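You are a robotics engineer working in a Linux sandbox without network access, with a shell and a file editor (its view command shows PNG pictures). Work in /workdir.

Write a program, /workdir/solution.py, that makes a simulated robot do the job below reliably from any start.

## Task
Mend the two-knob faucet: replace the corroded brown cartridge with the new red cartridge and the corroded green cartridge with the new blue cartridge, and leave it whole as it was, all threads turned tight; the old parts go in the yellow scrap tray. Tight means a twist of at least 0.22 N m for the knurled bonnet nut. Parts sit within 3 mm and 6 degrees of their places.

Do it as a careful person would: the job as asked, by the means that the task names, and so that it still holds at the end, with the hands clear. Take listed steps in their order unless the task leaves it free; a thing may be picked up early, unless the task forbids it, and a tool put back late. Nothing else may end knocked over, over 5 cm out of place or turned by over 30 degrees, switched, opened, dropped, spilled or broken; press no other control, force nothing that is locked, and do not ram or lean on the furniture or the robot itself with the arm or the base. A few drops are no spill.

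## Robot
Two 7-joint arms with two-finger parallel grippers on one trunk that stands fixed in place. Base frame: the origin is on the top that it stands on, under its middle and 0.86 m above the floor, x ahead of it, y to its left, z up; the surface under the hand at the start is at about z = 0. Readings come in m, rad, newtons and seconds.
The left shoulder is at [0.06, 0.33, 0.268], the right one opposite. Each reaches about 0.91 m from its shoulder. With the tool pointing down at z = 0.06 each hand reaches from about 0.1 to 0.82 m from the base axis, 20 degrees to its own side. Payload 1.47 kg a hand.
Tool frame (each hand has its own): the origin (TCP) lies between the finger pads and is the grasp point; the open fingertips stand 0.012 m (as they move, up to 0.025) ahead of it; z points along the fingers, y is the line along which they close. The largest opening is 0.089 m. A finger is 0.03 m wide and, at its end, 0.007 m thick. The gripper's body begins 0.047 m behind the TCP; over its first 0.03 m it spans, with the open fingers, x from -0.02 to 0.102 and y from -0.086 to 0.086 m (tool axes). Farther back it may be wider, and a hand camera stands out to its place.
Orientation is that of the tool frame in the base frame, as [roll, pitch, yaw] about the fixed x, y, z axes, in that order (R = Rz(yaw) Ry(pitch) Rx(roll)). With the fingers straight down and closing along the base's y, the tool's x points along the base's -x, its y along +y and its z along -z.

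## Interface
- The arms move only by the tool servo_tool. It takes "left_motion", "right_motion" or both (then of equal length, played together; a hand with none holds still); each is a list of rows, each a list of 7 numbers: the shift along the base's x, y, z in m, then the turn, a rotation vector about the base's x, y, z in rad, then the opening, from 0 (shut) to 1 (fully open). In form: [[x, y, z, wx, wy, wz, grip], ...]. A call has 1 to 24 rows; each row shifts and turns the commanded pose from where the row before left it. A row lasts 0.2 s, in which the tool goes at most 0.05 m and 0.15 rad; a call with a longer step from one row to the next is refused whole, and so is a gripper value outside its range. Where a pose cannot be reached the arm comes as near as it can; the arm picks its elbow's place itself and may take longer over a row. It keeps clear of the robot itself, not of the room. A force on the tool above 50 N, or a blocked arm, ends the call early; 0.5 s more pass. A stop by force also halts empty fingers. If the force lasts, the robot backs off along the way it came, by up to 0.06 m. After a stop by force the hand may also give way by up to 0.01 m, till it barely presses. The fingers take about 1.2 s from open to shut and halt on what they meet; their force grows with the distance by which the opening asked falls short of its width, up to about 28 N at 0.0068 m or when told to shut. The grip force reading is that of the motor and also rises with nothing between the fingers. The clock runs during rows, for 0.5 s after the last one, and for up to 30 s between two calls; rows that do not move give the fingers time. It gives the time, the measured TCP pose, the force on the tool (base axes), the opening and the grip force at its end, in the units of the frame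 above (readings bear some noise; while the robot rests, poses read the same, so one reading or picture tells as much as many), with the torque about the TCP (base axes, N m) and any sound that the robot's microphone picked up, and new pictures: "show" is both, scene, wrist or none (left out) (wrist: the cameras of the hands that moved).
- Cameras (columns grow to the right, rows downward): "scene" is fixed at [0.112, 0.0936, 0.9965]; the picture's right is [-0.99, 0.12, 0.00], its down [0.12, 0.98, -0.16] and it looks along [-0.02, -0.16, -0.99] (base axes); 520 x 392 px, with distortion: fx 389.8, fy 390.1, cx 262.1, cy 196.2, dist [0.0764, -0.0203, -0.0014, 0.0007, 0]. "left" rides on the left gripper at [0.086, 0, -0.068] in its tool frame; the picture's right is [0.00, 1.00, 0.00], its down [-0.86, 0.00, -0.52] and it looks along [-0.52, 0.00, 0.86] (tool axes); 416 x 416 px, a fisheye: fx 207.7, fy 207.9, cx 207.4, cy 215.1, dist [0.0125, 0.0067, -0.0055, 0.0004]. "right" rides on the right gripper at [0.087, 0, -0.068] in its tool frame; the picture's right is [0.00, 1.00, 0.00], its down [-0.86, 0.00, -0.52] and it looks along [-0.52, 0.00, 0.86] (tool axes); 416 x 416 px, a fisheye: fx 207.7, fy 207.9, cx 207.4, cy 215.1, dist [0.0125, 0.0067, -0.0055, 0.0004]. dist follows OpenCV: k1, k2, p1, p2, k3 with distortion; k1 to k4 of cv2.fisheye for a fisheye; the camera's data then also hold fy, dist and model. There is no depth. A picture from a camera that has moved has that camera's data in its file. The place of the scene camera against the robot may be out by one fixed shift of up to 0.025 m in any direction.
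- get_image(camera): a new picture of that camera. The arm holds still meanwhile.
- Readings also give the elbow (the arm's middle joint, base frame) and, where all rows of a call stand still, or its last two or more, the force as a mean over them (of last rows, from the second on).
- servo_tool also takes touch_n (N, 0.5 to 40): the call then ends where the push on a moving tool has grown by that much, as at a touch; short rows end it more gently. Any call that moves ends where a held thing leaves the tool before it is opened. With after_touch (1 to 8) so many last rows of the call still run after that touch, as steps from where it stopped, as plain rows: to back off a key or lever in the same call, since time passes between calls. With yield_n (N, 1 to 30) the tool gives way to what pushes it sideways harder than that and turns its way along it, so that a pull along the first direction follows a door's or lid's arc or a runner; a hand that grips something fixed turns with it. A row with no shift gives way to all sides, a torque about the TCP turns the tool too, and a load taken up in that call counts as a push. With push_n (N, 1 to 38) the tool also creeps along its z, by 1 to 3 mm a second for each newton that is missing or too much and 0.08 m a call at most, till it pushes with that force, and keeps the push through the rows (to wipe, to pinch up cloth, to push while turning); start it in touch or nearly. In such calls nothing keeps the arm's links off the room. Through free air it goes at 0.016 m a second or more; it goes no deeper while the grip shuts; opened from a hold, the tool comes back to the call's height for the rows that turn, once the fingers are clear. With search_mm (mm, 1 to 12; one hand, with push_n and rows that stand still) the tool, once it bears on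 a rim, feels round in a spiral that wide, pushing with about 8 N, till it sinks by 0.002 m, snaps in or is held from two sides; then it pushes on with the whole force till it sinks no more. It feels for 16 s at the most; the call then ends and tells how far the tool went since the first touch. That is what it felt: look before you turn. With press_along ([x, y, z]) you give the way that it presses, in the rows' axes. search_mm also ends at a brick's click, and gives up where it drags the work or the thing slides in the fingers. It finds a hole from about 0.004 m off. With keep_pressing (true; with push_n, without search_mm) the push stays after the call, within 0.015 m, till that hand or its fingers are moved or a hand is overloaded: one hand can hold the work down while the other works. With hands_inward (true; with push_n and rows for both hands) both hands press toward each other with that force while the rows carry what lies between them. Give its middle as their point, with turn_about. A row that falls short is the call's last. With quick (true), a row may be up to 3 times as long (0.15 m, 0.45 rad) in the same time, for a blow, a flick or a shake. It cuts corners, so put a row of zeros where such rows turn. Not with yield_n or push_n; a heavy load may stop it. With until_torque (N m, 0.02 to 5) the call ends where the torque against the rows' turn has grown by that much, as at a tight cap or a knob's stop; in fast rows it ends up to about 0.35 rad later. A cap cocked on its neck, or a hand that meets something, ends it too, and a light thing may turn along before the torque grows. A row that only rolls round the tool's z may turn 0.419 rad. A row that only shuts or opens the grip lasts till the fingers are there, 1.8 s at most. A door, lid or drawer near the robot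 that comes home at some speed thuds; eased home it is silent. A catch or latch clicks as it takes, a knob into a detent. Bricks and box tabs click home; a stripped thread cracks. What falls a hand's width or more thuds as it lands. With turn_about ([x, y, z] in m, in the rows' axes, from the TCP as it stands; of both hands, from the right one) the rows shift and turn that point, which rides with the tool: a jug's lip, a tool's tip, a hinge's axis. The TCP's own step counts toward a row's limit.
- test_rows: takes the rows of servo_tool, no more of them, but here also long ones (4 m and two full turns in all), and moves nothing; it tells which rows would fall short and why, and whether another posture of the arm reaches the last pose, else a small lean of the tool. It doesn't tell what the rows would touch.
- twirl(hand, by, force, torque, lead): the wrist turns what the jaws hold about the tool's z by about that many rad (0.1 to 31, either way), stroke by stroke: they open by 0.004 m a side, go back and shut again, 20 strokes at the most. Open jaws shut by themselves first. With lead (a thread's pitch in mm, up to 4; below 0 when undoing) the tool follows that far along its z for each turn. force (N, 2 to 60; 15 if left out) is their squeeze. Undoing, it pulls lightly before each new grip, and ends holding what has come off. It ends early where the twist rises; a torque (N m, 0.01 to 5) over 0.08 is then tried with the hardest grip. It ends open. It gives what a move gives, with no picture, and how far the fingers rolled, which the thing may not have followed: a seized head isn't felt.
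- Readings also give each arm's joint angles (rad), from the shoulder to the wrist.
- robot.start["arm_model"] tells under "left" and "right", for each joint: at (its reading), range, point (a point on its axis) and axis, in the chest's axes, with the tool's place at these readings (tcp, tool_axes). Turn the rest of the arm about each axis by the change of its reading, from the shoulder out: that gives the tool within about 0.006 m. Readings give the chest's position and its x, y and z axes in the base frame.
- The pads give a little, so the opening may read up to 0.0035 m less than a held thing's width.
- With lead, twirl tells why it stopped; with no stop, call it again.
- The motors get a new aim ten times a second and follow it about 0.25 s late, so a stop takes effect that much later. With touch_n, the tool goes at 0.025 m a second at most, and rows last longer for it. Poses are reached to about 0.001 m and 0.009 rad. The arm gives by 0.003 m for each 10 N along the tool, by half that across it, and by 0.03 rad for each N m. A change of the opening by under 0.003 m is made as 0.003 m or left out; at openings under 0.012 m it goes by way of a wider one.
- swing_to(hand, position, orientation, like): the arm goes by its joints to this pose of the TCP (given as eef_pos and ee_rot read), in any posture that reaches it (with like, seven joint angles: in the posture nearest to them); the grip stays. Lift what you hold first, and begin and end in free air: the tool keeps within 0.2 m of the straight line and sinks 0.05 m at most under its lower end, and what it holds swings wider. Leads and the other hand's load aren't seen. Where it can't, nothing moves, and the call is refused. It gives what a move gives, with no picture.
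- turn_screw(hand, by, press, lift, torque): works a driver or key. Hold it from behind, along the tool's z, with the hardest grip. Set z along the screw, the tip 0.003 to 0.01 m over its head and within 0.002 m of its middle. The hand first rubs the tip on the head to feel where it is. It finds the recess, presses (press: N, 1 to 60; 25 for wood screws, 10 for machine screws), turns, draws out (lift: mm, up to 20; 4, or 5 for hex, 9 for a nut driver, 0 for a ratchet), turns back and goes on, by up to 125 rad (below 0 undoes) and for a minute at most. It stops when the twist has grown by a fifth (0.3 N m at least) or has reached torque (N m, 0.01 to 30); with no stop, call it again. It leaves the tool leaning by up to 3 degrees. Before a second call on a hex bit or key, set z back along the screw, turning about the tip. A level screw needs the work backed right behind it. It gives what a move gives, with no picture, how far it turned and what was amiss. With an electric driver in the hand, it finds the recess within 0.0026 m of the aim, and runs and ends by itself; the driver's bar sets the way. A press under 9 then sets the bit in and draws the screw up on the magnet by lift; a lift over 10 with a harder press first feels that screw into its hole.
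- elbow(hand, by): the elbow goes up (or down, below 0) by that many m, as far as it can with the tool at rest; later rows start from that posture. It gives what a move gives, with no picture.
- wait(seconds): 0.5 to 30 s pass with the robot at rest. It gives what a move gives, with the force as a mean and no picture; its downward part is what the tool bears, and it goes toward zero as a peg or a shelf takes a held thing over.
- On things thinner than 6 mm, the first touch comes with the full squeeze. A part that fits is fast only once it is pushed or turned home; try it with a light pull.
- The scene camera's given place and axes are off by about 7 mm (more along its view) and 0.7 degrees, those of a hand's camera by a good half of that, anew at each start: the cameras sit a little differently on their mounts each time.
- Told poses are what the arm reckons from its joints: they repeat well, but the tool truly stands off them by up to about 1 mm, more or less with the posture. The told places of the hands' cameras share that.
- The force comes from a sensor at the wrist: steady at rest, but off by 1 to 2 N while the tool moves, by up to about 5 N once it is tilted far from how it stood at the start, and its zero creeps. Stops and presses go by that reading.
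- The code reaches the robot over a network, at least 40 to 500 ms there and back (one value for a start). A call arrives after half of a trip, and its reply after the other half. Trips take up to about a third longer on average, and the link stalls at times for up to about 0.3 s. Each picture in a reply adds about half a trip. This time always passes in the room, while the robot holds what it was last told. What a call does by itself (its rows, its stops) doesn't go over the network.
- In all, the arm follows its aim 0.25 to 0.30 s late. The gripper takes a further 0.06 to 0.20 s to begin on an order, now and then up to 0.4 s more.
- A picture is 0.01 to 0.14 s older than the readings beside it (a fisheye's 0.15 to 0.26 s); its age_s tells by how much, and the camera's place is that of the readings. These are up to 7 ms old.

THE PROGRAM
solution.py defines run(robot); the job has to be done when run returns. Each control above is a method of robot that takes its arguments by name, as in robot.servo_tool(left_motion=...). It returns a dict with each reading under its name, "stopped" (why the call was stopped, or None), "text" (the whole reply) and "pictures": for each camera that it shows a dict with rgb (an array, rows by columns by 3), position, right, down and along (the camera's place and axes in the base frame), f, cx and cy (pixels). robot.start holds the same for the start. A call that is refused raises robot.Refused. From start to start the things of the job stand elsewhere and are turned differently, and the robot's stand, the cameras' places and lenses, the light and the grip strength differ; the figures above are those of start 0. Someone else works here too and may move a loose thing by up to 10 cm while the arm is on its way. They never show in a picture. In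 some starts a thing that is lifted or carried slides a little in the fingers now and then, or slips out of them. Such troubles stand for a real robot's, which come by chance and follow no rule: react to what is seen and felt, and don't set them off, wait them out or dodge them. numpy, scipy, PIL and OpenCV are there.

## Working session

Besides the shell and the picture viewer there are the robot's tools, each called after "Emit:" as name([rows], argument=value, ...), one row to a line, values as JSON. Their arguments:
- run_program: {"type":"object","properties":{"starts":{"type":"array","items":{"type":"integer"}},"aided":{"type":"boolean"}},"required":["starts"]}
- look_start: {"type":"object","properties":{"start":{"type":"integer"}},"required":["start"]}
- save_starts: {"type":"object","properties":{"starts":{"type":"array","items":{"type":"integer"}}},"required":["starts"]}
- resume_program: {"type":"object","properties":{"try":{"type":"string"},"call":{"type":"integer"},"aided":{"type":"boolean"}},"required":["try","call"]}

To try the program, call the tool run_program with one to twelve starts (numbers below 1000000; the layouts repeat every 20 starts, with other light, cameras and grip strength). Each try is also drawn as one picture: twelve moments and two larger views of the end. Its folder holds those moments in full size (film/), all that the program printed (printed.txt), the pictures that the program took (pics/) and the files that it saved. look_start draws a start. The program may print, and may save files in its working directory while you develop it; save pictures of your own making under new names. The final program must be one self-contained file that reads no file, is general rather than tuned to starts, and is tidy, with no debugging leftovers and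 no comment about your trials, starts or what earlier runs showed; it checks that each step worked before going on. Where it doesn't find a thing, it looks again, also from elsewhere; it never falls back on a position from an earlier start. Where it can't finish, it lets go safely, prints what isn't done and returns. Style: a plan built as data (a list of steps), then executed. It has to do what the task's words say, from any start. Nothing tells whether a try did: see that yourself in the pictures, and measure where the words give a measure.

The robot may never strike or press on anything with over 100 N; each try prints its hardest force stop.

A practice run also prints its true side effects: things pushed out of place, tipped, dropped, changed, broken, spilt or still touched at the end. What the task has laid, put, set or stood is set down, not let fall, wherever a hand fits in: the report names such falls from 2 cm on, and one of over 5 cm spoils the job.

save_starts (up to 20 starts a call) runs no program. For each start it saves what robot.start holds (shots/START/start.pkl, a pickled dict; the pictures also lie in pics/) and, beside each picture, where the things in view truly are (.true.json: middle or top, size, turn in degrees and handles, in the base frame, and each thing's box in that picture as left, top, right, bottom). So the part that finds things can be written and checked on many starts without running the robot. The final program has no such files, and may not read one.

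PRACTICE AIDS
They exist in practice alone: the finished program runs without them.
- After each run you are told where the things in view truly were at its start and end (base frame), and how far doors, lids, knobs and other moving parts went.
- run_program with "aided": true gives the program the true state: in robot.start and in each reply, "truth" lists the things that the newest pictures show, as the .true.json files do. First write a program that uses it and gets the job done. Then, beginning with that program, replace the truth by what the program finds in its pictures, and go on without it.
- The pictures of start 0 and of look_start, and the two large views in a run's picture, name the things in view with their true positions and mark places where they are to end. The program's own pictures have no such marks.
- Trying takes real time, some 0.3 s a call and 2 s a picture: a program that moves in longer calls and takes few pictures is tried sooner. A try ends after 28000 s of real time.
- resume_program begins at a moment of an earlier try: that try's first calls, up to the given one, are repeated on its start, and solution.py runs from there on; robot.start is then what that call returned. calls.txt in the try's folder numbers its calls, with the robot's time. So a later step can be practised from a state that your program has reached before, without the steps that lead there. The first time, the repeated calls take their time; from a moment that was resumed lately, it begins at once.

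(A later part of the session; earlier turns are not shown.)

```bash
cd /workdir; cat src/5_find.py src/3_things.py
```

```text
# ---------------------------------------------------------------- finding the things

# Places over the bench from which the faucet is looked for.
LOOKOUTS = (0.33, -0.06), (0.33, 0.1), (0.26, -0.2), (0.26, 0), (0.26, 0.2), (0.38, 0), (0.33, -0.3), (0.33, 0.3)


def pair_poses(view, left, right):
    """The poses on the table that put two marks, which differ only in y, on blobs of their colours."""
    (x, y, z), spacing = left.points.mean(0), left.points[:, 1].mean() - right.points[:, 1].mean()
    return [upright(at_height(a, 0), math.atan2(b[0] - a[0], a[1] - b[1])) @ upright((-x, -y, 0))
            for a in (view.on_level(pixel, z) for pixel, _ in view.blobs(left.colour))
            for b in (view.on_level(pixel, z) for pixel, _ in view.blobs(right.colour))
            if abs(apart(a, b) - spacing) < 0.008]


def support(views, marks, pose):
    """How well the three best views bear out the marks at a pose."""
    return sum(sorted([0, 0, 0] + [view.quality(marks, pose) for view in views])[-3:]) / 3


def best_first(rated, least):
    """The poses whose ratings are over the least, best first."""
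    return [pose for rating, pose in sorted(rated, key=lambda item: -item[0]) if rating > least]


def likelihood(pose):
    """How much to trust a stance: upright more than on a side or on its head, and those more than leaning."""
    return 1.0 if pose.tilt < 0.15 else 0.95 if abs(math.sin(2 * pose.tilt)) < 0.1 else 0.8


def lean(tilt, heading):
    """The axes of a round part whose top leans towards a heading."""
    return turn(UP, heading) @ turn(LEFT, tilt)


class Finder(Bench):
    """Finds the things in the pictures of the hands' cameras."""

    def landmarks(self):
        """Groups of marks that show where the faucet stands, as it is put together now, in its own axes."""
        if self.parts["cover"].place != "seat":
            return PLATE_DOTS
        groups = []
        for colour, side in SIDES.items():
            if self.parts[f"{colour} knob"].place == "seat":
                groups.append([Mark(disc(CAP, 0.122, 0, side * VALVE), colour, 1)])
            elif self.parts[f"{colour} cartridge"].place == "seat":
                groups.append([Mark(drum(0.0074, 0.089, 0.0925, 0, side * VALVE), colour, 1),
                               Mark(drum(0.0038, 0.0925, 0.1115, 0, side * VALVE), colour, 0)])
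        return groups

    def sightings(self, view):
        """The landmarks that a view shows near their expected places: where each belongs, and where it is seen."""
        found = []
        for marks in self.landmarks():
            pose = fit([view], marks, self.faucet)
            if view.quality(marks, pose) > 0.35:
                found.append((marks[0].points.mean(0), pose(marks[0].points.mean(0))))
        return found

    def faucet_in(self, views):
        """The faucet's pose where two of these views agree on it, or None."""
        if len(self.landmarks()) < 2:
            return None
        left, right = (marks[0] for marks in self.landmarks())
        found = [(view, fit([view], [left, right], pose, turns=[UP]))
                 for view in views for pose in pair_poses(view, left, right)]
        agreed = [(min(one.quality([left, right], pose), two.quality([left, right], twin)), pose)
                  for one, pose in found for two, twin in found if apart(one.origin, two.origin) > 0.1
                  and apart(pose.pos, twin.pos) < 0.025 and angle_between(pose.rot, twin.rot) < 0.15]
        quality, pose = max(agreed, key=lambda item: item[0], default=(0, None))
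        return pose if quality > 0.25 else None

    def calibrate(self, arm, views):
        """Work out how a hand's camera sits and how it tints, and where the faucet is; give the corrected views."""
        seen = [(view, belongs, view.project(point)) for view in views for belongs, point in self.sightings(view)]
        if len(seen) < 8:
            raise Trouble("the knobs' caps are not seen well enough")

        def faucet(x):
            return self.faucet @ upright((x[6], x[7], 0), x[8])

        def misses(x):
            pixels = [View(view.picture, view.tool, x[:6]).project(faucet(x)(belongs)) - pixel
                      for view, belongs, pixel in seen]
            return np.concatenate([*pixels, 0.3 * x[:3] / 0.003, 0.3 * x[3:6] / 0.005])

        x = least_squares(misses, np.zeros(9), loss="soft_l1", f_scale=0.5, x_scale=0.003).x
        self.set_room(faucet(x))
        wood = self.faucet(block((-0.07, -0.045), (-0.24, 0.14), (BOARD_TOP, BOARD_TOP)))
        r, g, b = np.vstack([view.sample(view.picture["rgb"], wood) for view in views]).T + 1.0
        arm.camera_error = x[:6]
        arm.camera_gains = vec(BOARD_TINT[0] / np.median(r / g), 1, BOARD_TINT[1] / np.median(b / g))
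        return [self.unlabelled(View(view.picture, view.tool, arm.camera_error, arm.camera_gains)) for view in views]

    def sight_faucet(self):
        """Measure anew where the faucet stands, as the board may have shifted."""
        for height in (0.19, 0.24, 0.3, 0.19):
            views = [self.look(self.faucet((0.02, side * 0.06, height))) for side in (1, -1)]
            seen = [sighting for view in views for sighting in self.sightings(view)]
            if len(seen) >= 2:
                belongs, found = (np.array(points) for points in zip(*seen))
                found = self.faucet.inverse()(found)
                spread = belongs[:, 1] - belongs[:, 1].mean()
                change = upright((0, 0, 0), -(spread @ found[:, 0]) / (spread @ spread + 1e-4))
                return self.set_faucet(self.faucet @ upright(at_height((found - change(belongs)).mean(0), 0)) @ change)
            self.set_faucet(self.faucet_in(views) or self.faucet)
        raise Trouble("the faucet is not seen")

    def levels_at(self, point):
        """The heights of the surfaces on which something at about this place may rest."""
        heights = Relief(list(map(self.faucet, FIXTURE))).under(point + disc(0.015, 0))
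        levels = {round(float(z), 3) for z in heights} | ({BOARD_TOP} if heights.any() else set())
        return levels | ({self.parts["tray"].pose.pos[2] + TRAY_FLOOR} if self.in_tray(point) else set())

    def in_tray(self, point):
        tray = self.parts["tray"]
        return tray.place and np.all(np.abs(tray.pose.inverse()(point)[:2]) < tray.points.max(0)[:2])

    def clues(self, part, key, views):
        """Points at which several views show a blob of the colour of one of a part's marks, and about its size."""
        size = np.ptp(key.points, axis=0).max()
        taken = [other.pose(mark.points.mean(0)) for other in self.parts.values() for mark in other.kind.marks
                 if other is not part and other.place and mark.colour == key.colour and mark.weight == key.weight]
        blocking = Relief(self.solids(but=[part, self.parts["tray"]]))
        heights, clues = np.arange(0.004, 0.13, 0.004), []
        for view in views:
            for pixel, area in view.blobs(key.colour):
                line = view.on_level(pixel, heights)
                share = area / (size * view.focal[0] / np.linalg.norm(line[4] - view.origin)) ** 2
                if 0.1 < share < 2.0:
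                    votes = sum(np.maximum(other.sample(other.shade(key.colour), line), 0) for other in views)
                    point = line[votes >= 0.85 * votes.max()].mean(0)
                    x, y, _ = self.faucet.inverse()(point)
                    if (x < 0.15 and abs(y) < 0.57 and not blocking.hides(point, view.origin)
                            and all(apart(point, spot) > 0.014 for spot in taken)):
                        clues.append(point)
        found = []
        while clues and len(found) < 6:
            near = np.linalg.norm(np.array(clues)[:, None] - np.array(clues), axis=2) < 0.6 * size
            group = near[near.sum(1).argmax()]
            if group.sum() < 2:
                break
            found.append(np.median(np.array(clues)[group], axis=0))
            clues = [clue for clue, used in zip(clues, group) if not used]
        return found

    def stances(self, part, key, views, point, level):
        """The ways in which a part may rest on a level, with a mark of it in the line of sight of a point."""
        marks, middle = part.kind.marks, key.points.mean(0)
        pixel = views[0].project(point)
        if part.kind.name == "tray":
            rough = [upright(at_height(point, level), yaw / 2) for yaw in around(6)]
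            pose = max(rough, key=lambda pose: score(views, marks, pose))
            yield fit(views, marks, fit(views, marks, pose, 4 * np.eye(3)[:2], [3 * UP]), turns=[UP])
            return
        for tilt in (0, 0.9, math.pi / 2, math.pi)[:4 if part.kind.name == "knob" else 3]:
            headed = 0 < tilt < math.pi
            headings = around(12) if headed else [part.pose.yaw if part.pose else 0.0]
            rough = [Pose(views[0].on_level(pixel, level - ((part.points - middle) @ rot[2]).min()) - rot @ middle, rot)
                     for rot in (lean(tilt, heading) for heading in headings)]
            pose = max(rough, key=lambda pose: score(views, marks, pose))
            if tilt == 0.9:
                pose = fit(views, marks, pose, np.eye(3), [UP, pose.rot[:, 1]])
                pose = pose.raised(level - pose(part.points)[:, 2].min())
            if abs(pose.tilt - tilt) < 0.5:
                yield fit(views, marks, pose, turns=[UP] if headed else [])

    def cover_poses(self, cover, views):
        """Poses of the cover, upright or tipped towards its spout, whose outlines the views bear out; best first."""
        edges, outlines, rated = Edges(views, cover.pose.pos), cover_outlines(), []
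        stances = [Pose(0.0275 * math.sin(tilt) * UP, lean(-tilt, yaw))
                   for yaw in around(48) for tilt in (0, 0.36, 0.72)]
        for pose in edges.search(np.vstack(outlines), stances, 20):
            shown = [edges.agreement(pose(outline), edges.sharp) for outline in outlines]
            if pose.tilt < 0.15:
                top = pose(0.045 * UP)
                level = min(self.levels_at(top), key=lambda level: abs(top[2] - 0.045 - level))
                pose = upright(at_height(top, level), pose.yaw)
            if pose.tilt < 0.9:
                rated.append((np.mean(shown) + min(shown), pose))
        return best_first(rated, 0.55)

    def poses_for(self, part, views):
        """Poses of a part that the views suggest."""
        marks, poses = part.kind.marks, []
        blocking = Relief(self.solids(but=[part, self.parts["tray"]]))
        for key in marks[:2 if part.kind.name == "knob" else 1]:
            for point in self.clues(part, key, views):
                near = [view for view in views if view.shows(point) and view.has(key.colour, point, 0.008)
                        and not blocking.hides(point, view.origin)]
                near = sorted(near, key=lambda view: np.linalg.norm(view.origin - point))[:5]
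                if len(near) >= 2:
                    stances = [pose for level in self.levels_at(point)
                               for pose in self.stances(part, key, near, point, level)]
                    poses.append(max(stances, key=lambda pose: likelihood(pose) * support(near, marks, pose)))
        return poses

    def rating(self, part, views, pose):
        """How well the views bear out a pose; less so if it is far from the last one, or if they always did."""
        far = max(0.0, apart(pose.pos, part.pose.pos) - 0.12) if part.pose else 0.0
        cover = Relief(self.cover_room())
        earlier = [view for view in part.views_without if not cover.hides(pose.pos, view.origin, 0.02)]
        return support(views, part.kind.marks, pose) - support(earlier, part.kind.marks, pose) - 0.5 * far

    def ranked(self, part, views):
        """The poses of a part that the views bear out, best first."""
        if part.kind.name == "cover":
            return self.cover_poses(part, views)
        return best_first([(self.rating(part, views, pose), pose) for pose in self.poses_for(part, views)], 0.16)

    def views_from(self, places, arms=None):
        """Views from those of these places and yaws that a hand can reach."""
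        views = []
        for pos, yaw in places:
            with suppress(Trouble):
                views.append(self.look(pos, yaw, arms))
        return views

    def sweep(self, side, yaw=0.0):
        """Places and yaws from which one half of the bench is seen."""
        return [(self.faucet((x, side * y, 0.27)), side * yaw)
                for x, y in ((0.09, 0.32), (-0.06, 0.32), (-0.06, 0.11), (0.09, 0.11))]

    def guesses(self, part):
        """Where a part may be: where it was last, then wherever sweeps over the bench suggest."""
        if part.pose and part.misses < 2:
            yield part.pose
        for yaw in (0.0, 1.6):
            yield from self.ranked(part, self.views_from(self.sweep(1, yaw) + self.sweep(-1, yaw)[::-1]))[:3]

    def locate(self, part):
        """Look for a loose part, and measure its pose from close by."""
        part.place = None
        for guess in self.guesses(part):
            for _ in range(3):
                middle = guess(part.kind.marks[0].points.mean(0))
                over = vec(max(middle[0], 0.19), middle[1], 0.17 + 0.07 * (part.kind.name in ("cover", "tray")))
                views = self.views_from([(over, yaw) for yaw in (-1.6, 0, 1.6)])
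                poses = self.ranked(part, views)
                pose = poses[0] if poses else fit(views, part.kind.marks, guess)
                if not poses and self.rating(part, views, pose) < 0.2:
                    break
                guess, moved = pose, apart(pose.pos, guess.pos)
                if moved < 0.04:
                    part.pose, part.place = guess, "bench"
                    return
        raise Trouble(f"the {part.name} is not found")

    def look_round(self):
        """After a bump, measure anew the loose parts that may have got there."""
        for part in self.parts.values():
            if part.place == "bench" and apart(part.pose.pos, self.bumps[-1]) < 0.2:
                with suppress(Trouble):
                    self.locate(part)

    def confirm(self, arm, part):
        """Check in a fresh view that a part is where it is thought to be, and refine its pose."""
        view, marks = self.unlabelled(arm.view()), part.kind.marks
        turns = [UP] if part.kind.name in ("cover", "tray") or part.lies else []
        pose = fit([view], marks, part.pose, turns=turns)
        if view.quality(marks, pose) < 0.15 or apart(pose.pos, part.pose.pos) > 0.012:
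            return False
        part.pose = pose
        return True

    def find_faucet(self):
        """Find the faucet, from the first pictures or else from more views; give each hand's views."""
        views = {arm: [View(self.robot.start["pictures"][arm.side], arm.rot)] for arm in self.arms}
        for arm in self.arms:
            arm.move(Pose(vec(min(arm.pos[0], 0.3), arm.pos[1], max(arm.pos[2], 0.3)), arm.rot))
        right = self.arms[0]
        for x, y in LOOKOUTS:
            pose = self.faucet_in(sum(views.values(), []))
            if pose:
                self.set_room(pose)
                return views
            views[right] += self.views_from([(vec(x, y, 0.33), 0.0)], [right])
        raise Trouble("the faucet is not found")

    def survey(self):
        """Find the faucet, get to know both cameras, and find the tray and the new cartridges."""
        own, views = self.find_faucet(), []
        for arm in self.arms[::-1]:
            near = [(self.faucet((0, -arm.sign * y * VALVE, z)), -arm.sign * quarters * math.pi / 2)
                    for y, z, quarters in ((0, 0.3, 1), (-1, 0.19, 1), (0, 0.3, -1), (1, 0.19, -1), (1, 0.19, 0),
                                           (-1, 0.19, 0), (0, 0.3, 0))]
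            views += self.calibrate(arm, own[arm] + self.views_from(self.sweep(arm.sign) + near, [arm]))
        for part in self.parts.values():
            if part.place == "seat":
                part.views_without = views
            elif part.place is None:
                part.pose = next(iter(self.ranked(part, views)), None)
                self.locate(part)


# ---------------------------------------------------------------- the things and their measures

VALVE = 0.051           # from the faucet's middle to each valve; the red side is +y, the spout points to -x
CAP = 0.011             # the radius of a knob's coloured cap
BOARD_TOP = 0.012
TRAY_FLOOR = 0.004
TALLEST = 0.13          # no loose part reaches this high
BOARD_TINT = 1.418, 0.553       # the board's red and blue against its green, in white light
SIDES = {"red": 1, "blue": -1}
SPOUT = (-0.005, 0.077), (-0.027, 0.093), (-0.058, 0.093), (-0.081, 0.075)     # x and z of its bends, on the cover

# solids and marks are given from the foot; seat: the foot's height when fitted; grip: the TCP's place;
# width: what the jaws read when they hold it; opening: how far they open for it.
Kind = namedtuple("Kind", "name solids marks seat grip width opening")


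def disc(radius, z, x=0.0, y=0.0):
    return drum(radius, z, z, x, y)


def knob(colour):
    body = drum(0.0205, 0, 0.032)
    marks = [Mark(disc(CAP, 0.032), colour, 1), Mark(drum(0.0165, 0, 0.031), "chrome", 0.25),
             Mark(disc(0.006, 0), "dark", 0.3), Mark(drum(0.026, -0.005, 0.037), "chrome", -0.12)]
    return Kind("knob", [body], marks, 0.09, vec(0, 0, 0.028), 0.0405, 0.056)


def cartridge(colour, corroded):
    collar, body, stem = drum(0.0074, 0.027, 0.041), drum(0.0103, 0, 0.027), drum(0.0038, 0.041, 0.06)
    if corroded:
        marks = [Mark(np.vstack([collar, drum(0.0103, 0.019, 0.027)]), colour, 1),
                 Mark(drum(0.0103, 0, 0.005), colour, 0.5), Mark(drum(0.0103, 0.007, 0.018), "white", 0.4),
                 Mark(stem, "stem", 0.3)]
    else:
        marks = [Mark(collar, colour, 1), Mark(body, "white", 0.15), Mark(stem, "stem", 0.4)]
    marks.append(Mark(drum(0.016, 0.015, 0.05), colour, -0.5))
    return Kind("cartridge", [collar, body, stem], marks, 0.0515, vec(0, 0, 0.0555), 0.0148, 0.031)


def nut():
    body = drum(0.018, 0, 0.0162)
    marks = [Mark(body, "brass", 1, ground=True), Mark(disc(0.008, 0.0162), "brass", 0),
             Mark(drum(0.024, -0.004, 0.02), "brass", -1)]
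    return Kind("nut", [body], marks, 0.0655, vec(0, 0, 0.027), 0.0365, 0.052)


def plate(margin):
    return np.vstack([disc(0.0275 + margin, 0.045, 0, side * VALVE) for side in (1, -1)])


def spout(margin):
    joints = [drum(0.0098 + margin, z - 0.005, z + 0.005, x) for x, z in SPOUT]
    return [np.vstack(pair) for pair in zip(joints, joints[1:])]


def cover():
    solids = [block((-0.0275, 0.0275), (-0.078, 0.078), (0, 0.045)),
              block((-0.096, 0.012), (-0.011, 0.011), (0.055, 0.104))]
    marks = [Mark(plate(0), "metal", 0.2, ground=True), Mark(drum(0.014, 0.045, 0.06), "metal", 0),
             *(Mark(disc(0.0085, 0.045, 0, side * VALVE), "dark", 1) for side in (1, -1)),
             *(Mark(piece, "metal", 0.3) for piece in spout(0)),
             *(Mark(piece, "metal", -0.2) for piece in (plate(0.012), *spout(0.012)[1:]))]
    return Kind("cover", solids, marks, 0.044, vec(-0.012, 0, 0.091), 0.0207, 0.045)


def chords(*lines, count):
    """Lines through points, each cut into so many pairs of points at even steps."""
    pairs = []
    for line in map(np.array, lines):
        lengths = np.cumsum([0, *np.linalg.norm(np.diff(line, axis=0), axis=1)])
        points = np.transpose([np.interp(np.linspace(0, lengths[-1], count + 1), lengths, axis) for axis in line.T])
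        pairs += zip(points, points[1:])
    return np.array(pairs)


def cover_outlines():
    """The edges of the cover's top, of its holes, and of the spout's flanks."""
    rim, holes = disc(0.0275, 0.045), [disc(0.0085, 0.045, 0, side * VALVE) for side in (1, -1)]
    rim = [*rim[:11] - VALVE * LEFT, *rim[10:] + VALVE * LEFT, rim[0] + VALVE * LEFT, rim[0] - VALVE * LEFT]
    return [chords(rim, count=30), chords(*([*hole, hole[0]] for hole in holes), count=8),
            chords(*([(x, side * 0.0103, z) for x, z in SPOUT] for side in (1, -1)), count=8)]


def tray():
    box = block((-0.0425, 0.0425), (-0.055, 0.055), (0, 0.022))
    marks = [Mark(box, "yellow", 1), Mark(block((-0.06, 0.06), (-0.072, 0.072), (0, 0)), "yellow", -1)]
    return Kind("tray", [box], marks, None, None, None, None)


# The faucet's body on its pedestal, and the board that carries it and the spares' holder.
BOARD = block((-0.14, 0.06), (-0.27, 0.27), (BOARD_TOP, BOARD_TOP))
LABEL = block((-0.139, -0.074), (-0.108, 0.148), (BOARD_TOP, BOARD_TOP))
FIXTURE = [BOARD, block((-0.036, 0.036), (-0.087, 0.087), (0.045, 0.045)),
           block((-0.006, 0.006), (-VALVE, VALVE), (0.06, 0.06)), disc(0.008, 0.072),
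           disc(0.016, 0.076, 0, VALVE), disc(0.016, 0.076, 0, -VALVE),
           block((-0.132, -0.09), (-0.256, -0.152), (0.027, 0.027))]
PLATE_DOTS = [[Mark(disc(0.004, 0.044, -0.0228, side * VALVE), colour, 1)] for colour, side in SIDES.items()]

# Room that is left to the neighbouring things: low and tall ones behind the board, the wall's shelf, those at each end.
KEEP_OUT = [block((0.1, 0.5), (-0.9, 0.9), (0.045, 0.045)), block((0.145, 0.5), (-0.9, 0.9), (0.19, 0.19)),
            block((0.235, 0.5), (-0.9, 0.9), (1, 1)), block((-0.14, 0.5), (0.29, 0.9), (0.09, 0.09)),
            block((-0.14, 0.5), (-0.9, -0.445), (0.19, 0.19))]
UNSEEN = [block((0, 0.9), (-0.9, 0.9), (0.2, 0.2)), block((0.49, 0.9), (-0.9, 0.9), (1, 1))]
TRUNK = [disc(0.051, 0.085), block((-0.1, 0.05), (-0.032, 0.032), (1, 1)),
         *(disc(radius, z, 0.06, y) for radius, z in ((0.064, 0.015), (0.05, 1)) for y in (0.33, -0.33))]


class Part:
    """A thing of the job; its place is "seat", "bench", "hand", or None when it has to be looked for."""

    def __init__(self, name, kind, side=0, place=None):
        self.name, self.kind, self.side, self.place = name, kind, side, place
        self.pose = None
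        self.views_without = []     # views of the bench from before the part was put on it
        self.balked = None          # the hand that last found no way on with it
        self.misses = 0             # how often in a row the fingers have failed to get hold of it
        self.points = np.vstack(kind.solids)
        self.radius, _, self.height = self.points.max(0)

    lies = property(lambda self: self.pose.tilt > 0.15)
    heading = property(lambda self: math.atan2(self.pose.rot[1, 2], self.pose.rot[0, 2]))


class Relief:
    """The heights of what stands on the table, on a grid."""
    CELL, CORNER, SIZE = 0.0025, vec(-0.3, -0.9), np.array([480, 720])

    def __init__(self, solids):
        self.grids = {0: np.zeros(self.SIZE[::-1], np.float32)}
        for points in sorted(solids, key=lambda points: points[:, 2].max()):
            cv2.fillConvexPoly(self.grids[0], cv2.convexHull(self.cells(points)), float(points[:, 2].max()))

    def cells(self, points):
        return np.clip(np.round((points[..., :2] - self.CORNER) / self.CELL), 0, self.SIZE - 1).astype(np.int32)

    def under(self, points, margin=0.0):
        """The greatest height within a margin of each point."""
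        cells = round(margin / self.CELL)
        if cells not in self.grids:
            kernel = cv2.getStructuringElement(cv2.MORPH_ELLIPSE, (2 * cells + 1,) * 2)
            self.grids[cells] = cv2.dilate(self.grids[0], kernel)
        index = self.cells(points)
        return self.grids[cells][index[..., 1], index[..., 0]]

    def hides(self, point, eye, margin=0.0):
        """Whether something stands within a margin of the line of sight."""
        line = point + np.outer(np.arange(0.012, 0.2, 0.004), unit(eye - point))
        return bool(np.any(line[:, 2] < self.under(line, margin)))

    def room(self, points, margin):
        """How far the points stay above what lies within a margin of them."""
        return float((points[:, 2] - self.under(points, margin)).min())
```

```bash
cd /workdir; cat src/4_motion.py src/2_view.py
```

```text
# ---------------------------------------------------------------- moving among the things

Option = namedtuple("Option", "arm pose cost", defaults=[0.0])


def forearm_grazes(arm, posture, relief):
    """Whether the arm between elbow and wrist comes down among the things."""
    forearm = np.linspace(*arm.chain.forward(posture)[1][[3, 5]], 10)
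    return np.any(forearm[:, 2] < np.minimum(relief.under(forearm, 0.07), TALLEST) + 0.07)


def can_swing(arm, first, last, relief):
    """Whether the joints' direct way between two postures keeps over the things and clear of them."""
    body, way = arm.body(), np.linspace(first, last, 50)
    places = [arm.chain.forward(joints)[0](body) for joints in way]
    floor = min(TALLEST, places[0][:, 2].min() - 0.005)
    for joints, points in zip(way, places):
        margin = min(0.02, *(0.002 + 0.2 * np.abs(points - end).max() for end in (places[0], places[-1])))
        if (points[:, 2].min() < floor or relief.room(points, margin) < margin / 2
                or forearm_grazes(arm, joints, relief)):
            return False
    return True


def swing_way(arm, goal, relief):
    """Postures through which an arm can swing to a pose, directly or by way of places before the robot; or None."""
    first, last = arm.joints, arm.chain.posture(goal)
    for shares in ((), (0.5,), (0.2,), (0.8,), (0.1, 0.6), (0.4, 0.9)) if last is not None else ():
        way = [first]
        for share in shares:
            _, y, z = arm.pos + share * (goal.pos - arm.pos)
            way.append(arm.chain.posture(Pose(vec(0.28, y, max(z, 0.22)), DOWN)))
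            if way[-1] is not None:
                way[-1][6] = first[6] + share * (last[6] - first[6])
        way.append(last)
        if all(later is not None and can_swing(arm, earlier, later, relief) for earlier, later in zip(way, way[1:])):
            return way[1:]
    return None


class Bench:
    """Knows where the things are, and moves the hands so that they keep clear of them."""

    def __init__(self, robot):
        self.robot, self.readings = robot, dict(robot.start)
        self.arms = [Arm(robot, self.readings, side) for side in ("right", "left")]
        self.faucet, self.keep_out, self.bumps = None, [], []
        parts = [Part("cover", cover(), 0, "seat"), Part("tray", tray())]
        for (colour, side), old in zip(SIDES.items(), ("brown", "green")):
            parts += [Part(f"{colour} knob", knob(colour), side, "seat"), Part(f"{colour} nut", nut(), side, "seat"),
                      Part(f"{old} cartridge", cartridge(old, True), side, "seat"),
                      Part(f"{colour} cartridge", cartridge(colour, False), side)]
        self.parts = {part.name: part for part in parts}

    def seat(self, part):
        """The pose of a part when it is fitted."""
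        return self.faucet @ upright((0, part.side * VALVE, part.kind.seat))

    def set_faucet(self, pose):
        """Note where the faucet stands; what is fitted to it goes along."""
        self.faucet = pose
        for part in self.parts.values():
            if part.place == "seat":
                part.pose = self.seat(part)

    def set_room(self, pose):
        """Note where the faucet stands at first, and with it the room that is left to its neighbours."""
        self.set_faucet(pose)
        self.keep_out = list(map(pose, KEEP_OUT))

    def solids(self, but=()):
        """The shapes of the faucet and of the parts whose places are known."""
        known = [part for part in self.parts.values() if part.place in ("seat", "bench") and part not in but]
        return [*map(self.faucet, FIXTURE), *(part.pose(solid) for part in known for solid in part.kind.solids)]

    def cover_room(self):
        """The shapes of the cover as it sits on the faucet."""
        cover = self.parts["cover"]
        return list(map(self.seat(cover), cover.kind.solids))

    def relief(self, but=(), also=()):
        return Relief([*TRUNK, *also, *(self.keep_out + self.solids(but) if self.faucet else UNSEEN)])

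    def other(self, arm):
        return self.arms[arm is self.arms[0]]

    def strain(self, arm, pose, hand, relief):
        """How awkward a pose is; infinite where the arm cannot take it or would touch something."""
        points = pose(hand)
        elbow_room = np.linalg.norm((points - self.other(arm).chain.points[0])[:, :2], axis=1).min()
        if elbow_room < 0.11 or relief.room(points, 0.0025) < 0.001:
            return math.inf
        posture = arm.chain.posture(pose)
        if posture is None or arm.chain.margin(posture) < 0.1 or forearm_grazes(arm, posture, relief):
            return math.inf
        cramped = sum(relief.room(points, margin) < 0.001 for margin in (0.005, 0.01, 0.015))
        stretched = max(0.0, apart(pose.pos, arm.chain.points[0]) - 0.45)
        tucked = max(0.0, 0.21 - elbow_room, 0.17 - apart(pose((0, 0, -0.25)), (0, 0)))
        doubts = 2 * (elbow_room < 0.16) + sum(apart(pose.pos, end) < 0.1 for end in arm.dead_ends)
        return (4 * max(0.0, 0.5 - arm.chain.margin(posture)) + 0.5 * cramped + 10 * stretched + 50 * tucked
                + 5 * doubts)

    def route(self, arm, corners, goal, roll, relief):
        """Poses that lead by way of the corners to the goal, over everything; a load stays as low as it can."""
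        body, floor = arm.body(), 0.0 if arm.load else TALLEST
        start, spin = arm.aim, rotvec(goal.rot @ turn(UP, -roll) @ arm.aim.rot.T)
        sweep = np.linalg.norm(spin + roll * start.rot[:, 2])
        stops = [(start.pos, 0), *zip(corners, (0, 1)), (goal.pos, 1)]
        samples = [(start.pos, 0)]
        for (here, begun), (there, ended) in zip(stops, stops[1:]):
            count = 3 * max(1, math.ceil(apart(here, there) / 0.04), math.ceil((ended - begun) * sweep / 0.135))
            samples += [(here + (there - here) * k / count, begun + (ended - begun) * k / count)
                        for k in range(1, count + 1)]
        poses = [Pose(pos, spun(share * spin) @ start.rot @ turn(UP, share * roll)) for pos, share in samples]
        ends = [min(apart(pose.pos, end.pos) + 0.1 * angle_between(pose.rot, end.rot) for end in (start, goal))
                for pose in poses]
        need = np.array([pose.pos[2] + max(0.0, 0.012 - relief.room(pose(body), min(0.0125, 0.002 + 0.2 * way)),
                                           floor - pose(body)[:, 2].min()) for pose, way in zip(poses, ends)])
        if need.max() > 0.6:
            return None
        need = np.array([need[max(0, k - 2):k + 3].max() for k in range(0, len(poses), 3)])
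        need = np.minimum(np.maximum.accumulate(need), np.maximum.accumulate(need[::-1])[::-1])
        return [Pose(at_height(pose.pos, z), pose.rot) for pose, z in zip(poses[::3], need)] + [goal]

    def glide(self, arm, goal, then, relief):
        """Go to a pose in straight lines, if the arm can follow them."""
        self.raise_elbow(arm)
        roll = -arm.sign * (arm.chain.posture(goal)[6] - arm.joints[6])
        out = [vec(max(pos[0], 0.26), *pos[1:]) for pos in (arm.aim.pos, goal.pos)]
        for corners in ([], out, [out[0], out[0]], [out[1], out[1]]):
            poses = self.route(arm, corners, goal, roll, relief)
            if poses and arm.can_pass([*poses[:-1][::max(2, math.ceil(len(poses) / 18))], goal, *then]):
                self.follow(arm, poses)
                return True
        return False

    def swing(self, arm, goal, then, relief):
        """Rise over the things, go by the joints to the plain posture over a pose, and come down, if there is room."""
        body = arm.body()
        for height in (0.14, 0.17, 0.21):
            start, end = (pose.raised(max(0.0, height - pose(body)[:, 2].min())) for pose in (arm.aim, goal))
            if start.pos[2] > arm.aim.pos[2] + 0.005 and arm.can_pass([start]):
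                self.follow(arm, [start])
            way = swing_way(arm, end, relief)
            if way:
                with suppress(self.robot.Refused):
                    for posture in way:
                        self.check_move(arm, arm.swing(posture), arm.chain.forward(posture)[0])
                    if arm.can_pass([goal, *then]):
                        self.follow(arm, [goal])
                        return True
        return False

    def travel(self, arm, goal, then=()):
        """Go to a pose from which the poses in then are in reach; False where there is no way.

        Straight lines keep a load low, but the arm's posture drifts on them; a swing sets it right again.
        """
        other = self.other(arm)
        relief = self.relief(also=[other.pose(other.body())])
        ways = (self.glide, self.swing) if arm.load else (self.swing, self.glide)
        return arm.chain.posture(goal) is not None and any(way(arm, goal, then, relief) for way in ways)

    def follow(self, arm, poses):
        """Go through these poses; come down among the things by feel, as one of them may have been moved."""
        body = arm.body()
        split = next((k for k, (last, pose) in enumerate(zip([arm.aim, *poses], poses))
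                      if pose.pos[2] < last.pos[2] - 0.001 and pose(body)[:, 2].min() < TALLEST - 0.001), len(poses))
        for stretch, options in ((poses[:split], {}), (poses[split:], {"touch_n": 8})):
            if stretch:
                self.check_move(arm, arm.path(stretch, **options), stretch[-1])

    def check_move(self, arm, reply, goal):
        """Make sure that a hand has got to a pose, and its load with it."""
        self.check_load(arm)
        if reply["stopped"]:
            raise self.bump(arm, f"the {arm.side} hand was stopped on its way")
        if np.linalg.norm(arm.pos - goal.pos) > 0.01 or angle_between(arm.rot, goal.rot) > 0.06:
            arm.dead_ends.append(goal.pos)
            raise Trouble(f"the {arm.side} hand did not get through")

    def bump(self, arm, text):
        """Note where a hand has met something; give the trouble to raise."""
        self.bumps.append(arm.pos)
        return Bump(text)

    def check_load(self, arm):
        """Make sure that the hand still holds its part."""
        part = arm.load
        if part and arm.gap < arm.load_gap - 0.004:
            if part.kind.name == "cartridge" and arm.gap > 0.005:
                arm.load_pose, arm.load_gap = arm.load_pose @ upright((0, 0, -0.016)), arm.gap
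                raise Trouble(f"the {part.name} slid down to a thinner part")
            part.pose, part.place, arm.load = arm.pose @ arm.load_pose, None, None
            if apart(part.pose.pos, self.seat(part).pos) < 0.006:
                part.pose, part.place = self.seat(part), "seat"
            raise Trouble(f"the {part.name} slipped out of the fingers")

    def raise_elbow(self, arm):
        """Bring a sunken elbow back up."""
        posture = arm.chain.posture(arm.pose)
        if posture is not None:
            sunk = arm.chain.forward(posture)[1][3, 2] - arm.readings[arm.side + "_elbow"][2]
            if sunk > 0.06:
                with suppress(self.robot.Refused):
                    arm.call("elbow", hand=arm.side, by=float(sunk))

    def reach(self, options, hover=0.0, gap=None, but=()):
        """Bring a hand over the least awkward of these poses, the other hand out of its way; give that option."""
        relief, hands = self.relief(but), {arm: hand_points(arm.gap if gap is None else gap) for arm in self.arms}
        queue = [(option.cost + 0.15 * angle_between(option.pose.rot, option.arm.aim.rot) + 0.6 * option.arm.resting,
                  index, False) for index, option in enumerate(options)]
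        heapq.heapify(queue)
        while queue and queue[0][0] < math.inf:
            cost, index, weighed = heapq.heappop(queue)
            option = options[index]
            if not weighed:
                cost += self.strain(option.arm, option.pose, hands[option.arm], relief)
                heapq.heappush(queue, (cost, index, True))
                continue
            self.rest(self.other(option.arm))
            if gap is not None and not option.arm.load:
                option.arm.prepare_jaws(gap)
            if self.travel(option.arm, option.pose.raised(hover), [option.pose]):
                return option
        raise NoWay("no hand finds a way there")

    def rest(self, arm):
        """Take a hand out to its side."""
        if not arm.resting and not any(self.travel(arm, Pose(vec(0.26, arm.sign * 0.57, 0.3), down(arm.sign * yaw)))
                                       for yaw in (1.4, 2.2, -2.6)):
            raise Trouble(f"the {arm.side} hand finds no way out to its side")
        arm.resting = True

    def poise(self, pos, yaw=0.0, arms=None):
        """Bring a hand to about this place, turned by about this yaw; give that hand."""
        busy = [arm for arm in self.arms if arm.load]
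        shifts = ((0, 0, 0), (0, 0, 0.06), (0.08, 0, 0.06), (-0.08, 0, 0.12))
        options = [Option(arm, Pose(pos + shift, down(yaw + off)), abs(off) + 12 * np.linalg.norm(shift))
                   for arm in busy or arms or self.arms for shift in shifts for off in around(8)]
        return self.reach(options).arm

    def look(self, pos, yaw=0.0, arms=None):
        """A view from a hand at about this place and yaw."""
        return self.unlabelled(self.poise(pos, yaw, arms).view())

    def unlabelled(self, view):
        """The view, with the board's paper label not taken for chrome."""
        if self.faucet:
            view.blank("chrome", self.faucet(LABEL))
        return view


# ---------------------------------------------------------------- pictures

def ramp(value, middle, width):
    return np.clip((value - middle) / width, -1, 1)


# From -1 (not at all) to 1 (fully), given red, green and blue as shares of the brightest of them,
# and the pixel's brightness as a share of that of its surroundings.
COLOURS = {
    "red": lambda r, g, b, lit: ramp(r - g - abs(g - b), 0.3, 0.2),
    "blue": lambda r, g, b, lit: ramp(b - np.maximum(r, g), 0.17, 0.2),
    "white": lambda r, g, b, lit: ramp(np.minimum(np.minimum(r, g), b), 0.62, 0.15).clip(-0.4),
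    "stem": lambda r, g, b, lit: np.minimum(ramp(b, 0.3, -0.1), ramp(g, 0.4, 0.1)).clip(-0.4),
    "brass": lambda r, g, b, lit: np.maximum(ramp(b + 0.6 * (1 - r), 0.23, -0.07), ramp(g - b, 0.42, 0.08)),
    "yellow": lambda r, g, b, lit: np.minimum(ramp(g - b, 0.44, 0.1), ramp(g - r, -0.35, 0.06)),
    "green": lambda r, g, b, lit: np.minimum(ramp(g - r, 0.03, 0.12), ramp(g - b, 0.14, 0.08)).clip(-0.5),
    "brown": lambda r, g, b, lit: np.minimum(ramp(r - 2 * g + b, 0.06, 0.04), ramp(g - b, 0.09, 0.05)).clip(-0.5),
    "chrome": lambda r, g, b, lit: ramp(np.ptp([r, g, b], axis=0), 0.3, -0.09).clip(-0.3),
    "metal": lambda r, g, b, lit: ramp(np.ptp([r, g, b], axis=0), 0.315, -0.09),
    "dark": lambda r, g, b, lit: ramp(lit, 0.55, -0.25),
}
# Corroded parts turn nearly black in the shade, so these fainter hues count where a pixel is darker than the rest.
MURKY = {
    "green": lambda r, g, b: np.minimum(ramp(g - r, -0.08, 0.08), ramp(g - b, 0.12, 0.08)),
    "brown": lambda r, g, b: np.minimum(ramp(r - 1.5 * g + 0.5 * b, 0.12, 0.08), ramp(g - b, 0.06, 0.05)),
}

# A convex piece of a thing: it shows its colour (weight above 0), only hides what is behind it (0),
# or is a border in which the colour must not go on (below 0). A ground lies behind all the other pieces.
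Mark = namedtuple("Mark", "points colour weight ground", defaults=[False])


class View:
    """A picture from a hand's fisheye camera, whose mounting error is given in the tool's axes."""

    def __init__(self, picture, tool, error=np.zeros(6), gains=np.ones(3)):
        self.picture, self.tool, self.gains = picture, tool, gains
        self.focal, self.middle = vec(picture["f"], picture["fy"]), vec(picture["cx"], picture["cy"])
        self.bend = [*picture["dist"][::-1], 1]
        self.origin = np.array(picture["position"]) + tool @ error[:3]
        self.axes = np.array([picture["right"], picture["down"], picture["along"]]) @ spun(tool @ error[3:]).T
        self.size = np.array(picture["rgb"].shape[1::-1])
        self.maps = {}

    def project(self, points):
        """The pixels of points."""
        local = (points - self.origin) @ self.axes.T
        off = np.hypot(local[..., 0], local[..., 1]) + 1e-9
        angle = np.minimum(np.arctan2(off, local[..., 2]), 1.5)
        return local[..., :2] * (angle * np.polyval(self.bend, angle ** 2) / off)[..., None] * self.focal + self.middle

    def on_level(self, pixel, z):
        """The point at this height, or the points at these heights, that a pixel shows."""
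        plane = (pixel - self.middle) / self.focal
        off = angle = np.linalg.norm(plane) + 1e-9
        for _ in range(5):
            angle = off / np.polyval(self.bend, angle ** 2)
        ray = vec(*(plane / off * math.sin(angle)), math.cos(angle)) @ self.axes
        return self.origin + np.multiply.outer(z - self.origin[2], ray / min(ray[2], -0.05))

    def shows(self, points):
        """Whether points lie in the clear part of the picture, ahead of the fingers."""
        pixels = self.project(points)
        return (np.linalg.norm(pixels - self.middle, axis=-1) < 195) & (pixels[..., 1] < self.middle[1] + 80)

    def sample(self, image, points):
        """The values of an image of this view where it shows the points."""
        pixels = np.clip(np.round(self.project(points)).astype(int), 0, self.size - 1)
        return image[pixels[..., 1], pixels[..., 0]]

    def shade(self, colour):
        """How much each pixel has of a colour."""
        if colour not in self.maps:
            rgb = (self.picture["rgb"] * self.gains).astype(np.float32)
            bright = rgb.max(2)
            lit = bright / (cv2.morphologyEx(bright, cv2.MORPH_CLOSE, np.ones((35, 35), np.uint8)) + 10)
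            trust = 1 if colour == "dark" else np.clip((bright - 22) / 25, 0, 1)
            shares = np.moveaxis(rgb, 2, 0) / (bright + 10)
            murky = np.minimum(MURKY[colour](*shares), ramp(lit, 0.5, -0.15)) if colour in MURKY else -1
            self.maps[colour] = np.maximum(trust * COLOURS[colour](*shares, lit), murky)
        return self.maps[colour]

    def blank(self, colour, points):
        """Let a colour count for nothing within the outline of these points."""
        cv2.fillConvexPoly(self.shade(colour), cv2.convexHull(np.round(self.project(points)).astype(np.int32)), 0)

    def has(self, colour, point, reach):
        """Whether a colour shows within this reach of a point."""
        return self.sample(self.shade(colour), point + reach * block(*[(-0.015, 0.015)] * 3) / 0.015).max() > 0.2

    def blobs(self, colour):
        """The middles and areas of the patches of a colour."""
        _, _, stats, middles = cv2.connectedComponentsWithStats((self.shade(colour) > 0.2).astype(np.uint8))
        return [(middle, area) for middle, area in zip(middles[1:], stats[1:, cv2.CC_STAT_AREA]) if area >= 6]

    def match(self, marks, pose):
        """Paint the marks at a pose, near ones first; give the pixels that bear them out, and all their pixels."""
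        free = np.ones(self.size[::-1], np.float32)
        score = area = 0.0
        eye = pose.inverse()(self.origin)
        for mark in sorted(marks, key=lambda m: (m.weight < 0, m.ground, np.linalg.norm(m.points.mean(0) - eye))):
            hull = cv2.convexHull(self.project(pose(mark.points)).astype(np.float32))[:, 0]
            left, top = np.maximum(hull.min(0), 0).astype(int)
            right, bottom = np.minimum(hull.max(0) + 2, self.size).astype(int)
            if len(hull) < 3 or right <= left or bottom <= top:
                continue
            edges = np.roll(hull, -1, 0) - hull
            edges /= np.hypot(*edges.T)[:, None] + 1e-9
            across = edges[:, 1:] * (hull[:, :1] - np.arange(left, right, dtype=np.float32))
            along = edges[:, :1] * (np.arange(top, bottom, dtype=np.float32) - hull[:, 1:])
            window = np.s_[top:bottom, left:right]
            painted = np.clip((across[:, None] + along[:, :, None]).min(0) + 0.5, 0, 1) * free[window]
            free[window] -= painted
            if mark.weight:
                shade = self.shade(mark.colour)[window]
                score += mark.weight * float((painted * (shade if mark.weight > 0 else np.maximum(shade, 0))).sum())
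                area += max(mark.weight, 0) * float(painted.sum())
        return score, area

    def quality(self, marks, pose):
        """How well the picture bears out the marks at a pose, from -1 to 1."""
        score, area = self.match(marks, pose)
        return score / (area + 4)


def score(views, marks, pose):
    return sum(view.match(marks, pose)[0] for view in views)


def refine(merit, pose, pivot, shifts, turns):
    """The pose near this one, shifted along and turned about the given axes, that has the most merit."""
    shifts, turns = np.reshape(shifts, (-1, 3)), np.reshape(turns, (-1, 3))

    def moved(x):
        spin = spun(0.06 * x[len(shifts):] @ turns)
        return Pose(pivot + spin @ (pose.pos - pivot) + 0.002 * x[:len(shifts)] @ shifts, spin @ pose.rot)

    count = len(shifts) + len(turns)
    best = minimize(lambda x: -merit(moved(x)), np.zeros(count), method="Nelder-Mead",
                    options={"initial_simplex": np.vstack([np.zeros(count), np.eye(count)]),
                             "xatol": 0.03, "fatol": 0.1, "maxfev": 60 * count})
    return moved(best.x)


def fit(views, marks, pose, shifts=(AHEAD, LEFT), turns=()):
    """The pose near this one at which the views bear out the marks best."""
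    pivot = pose(np.vstack([mark.points for mark in marks]).mean(0))
    return refine(lambda pose: score(views, marks, pose), pose, pivot, shifts, turns)


class Edges:
    """The level edges round a place on which several views agree; they show a thing that mirrors its surroundings.

    The way an edge runs is kept as a complex number with twice its angle. Outlines are pairs of points.
    """
    CELL, SIZE = vec(0.002, 0.002, 0.004), np.array([220, 220, 40])

    def __init__(self, views, middle):
        self.corner = at_height(middle - self.CELL * self.SIZE / 2, 0)
        grid = self.corner + self.CELL * np.moveaxis(np.indices(self.SIZE), 0, -1)
        total, count = np.zeros(self.SIZE, np.complex64), np.zeros(self.SIZE, np.float32)
        for view in views:
            image = np.log(view.picture["rgb"].astype(np.float32) + 20)
            pixels, shown = view.project(grid).astype(np.float32), view.shows(grid)
            for k in range(self.SIZE[2]):
                level = cv2.remap(image, pixels[:, :, k], None, cv2.INTER_LINEAR)
                slope = cv2.Sobel(level, -1, 0, 1) + 1j * cv2.Sobel(level, -1, 1, 0)
                total[:, :, k] -= shown[:, :, k] * (slope ** 2).sum(2) / ((abs(slope) ** 2).sum(2) + 0.75)
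            count += shown
        self.sharp = total / np.maximum(count, 2)
        self.soft = gaussian_filter(self.sharp, (1.5, 1.5, 0.7))

    @staticmethod
    def runs(outline):
        return np.angle((outline[:, 1] - outline[:, 0]) @ (1, 1j, 0))

    def agreement(self, outline, field):
        """How well a field of edges bears out an outline, from -1 to 1."""
        found = map_coordinates(field, ((outline.mean(1) - self.corner) / self.CELL).T, order=1)
        return float((found * np.exp(-2j * self.runs(outline))).real.mean())

    def search(self, outline, stances, count):
        """The best fits of an outline, begun from wherever one of these stances can be shifted onto edges."""
        pad, size = np.array([30, 30, 4]), (*self.SIZE[:2] // 2, 9)
        coarse = np.pad(self.soft[::2, ::2, ::2], pad[:, None])
        ways = [(coarse * np.exp(-1j * math.tau * way / 12)).real.astype(np.float32) for way in range(12)]
        best, which = np.full(size, -np.inf), np.zeros(size, int)
        for index, stance in enumerate(stances):
            cells = np.round(stance(outline).mean(1) / (2 * self.CELL)).astype(int) + pad
            votes = sum(ways[round(run / math.pi * 12) % 12][x:x + size[0], y:y + size[1], z:z + size[2]]
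                        for run, (x, y, z) in zip(self.runs(stance(outline)), cells))
            which, best = np.where(votes > best, index, which), np.maximum(votes, best)
        for _ in range(count):
            x, y, z = np.unravel_index(best.argmax(), size)
            best[max(0, x - 3):x + 4, max(0, y - 3):y + 4] = -np.inf
            pose = upright(self.corner + 2 * self.CELL * (x, y, z)) @ stances[which[x, y, z]]
            for field in (self.soft, self.sharp):
                pose = refine(lambda pose: 100 * self.agreement(pose(outline), field), pose,
                              pose(outline).mean((0, 1)), np.eye(3), np.eye(3))
            yield pose
```

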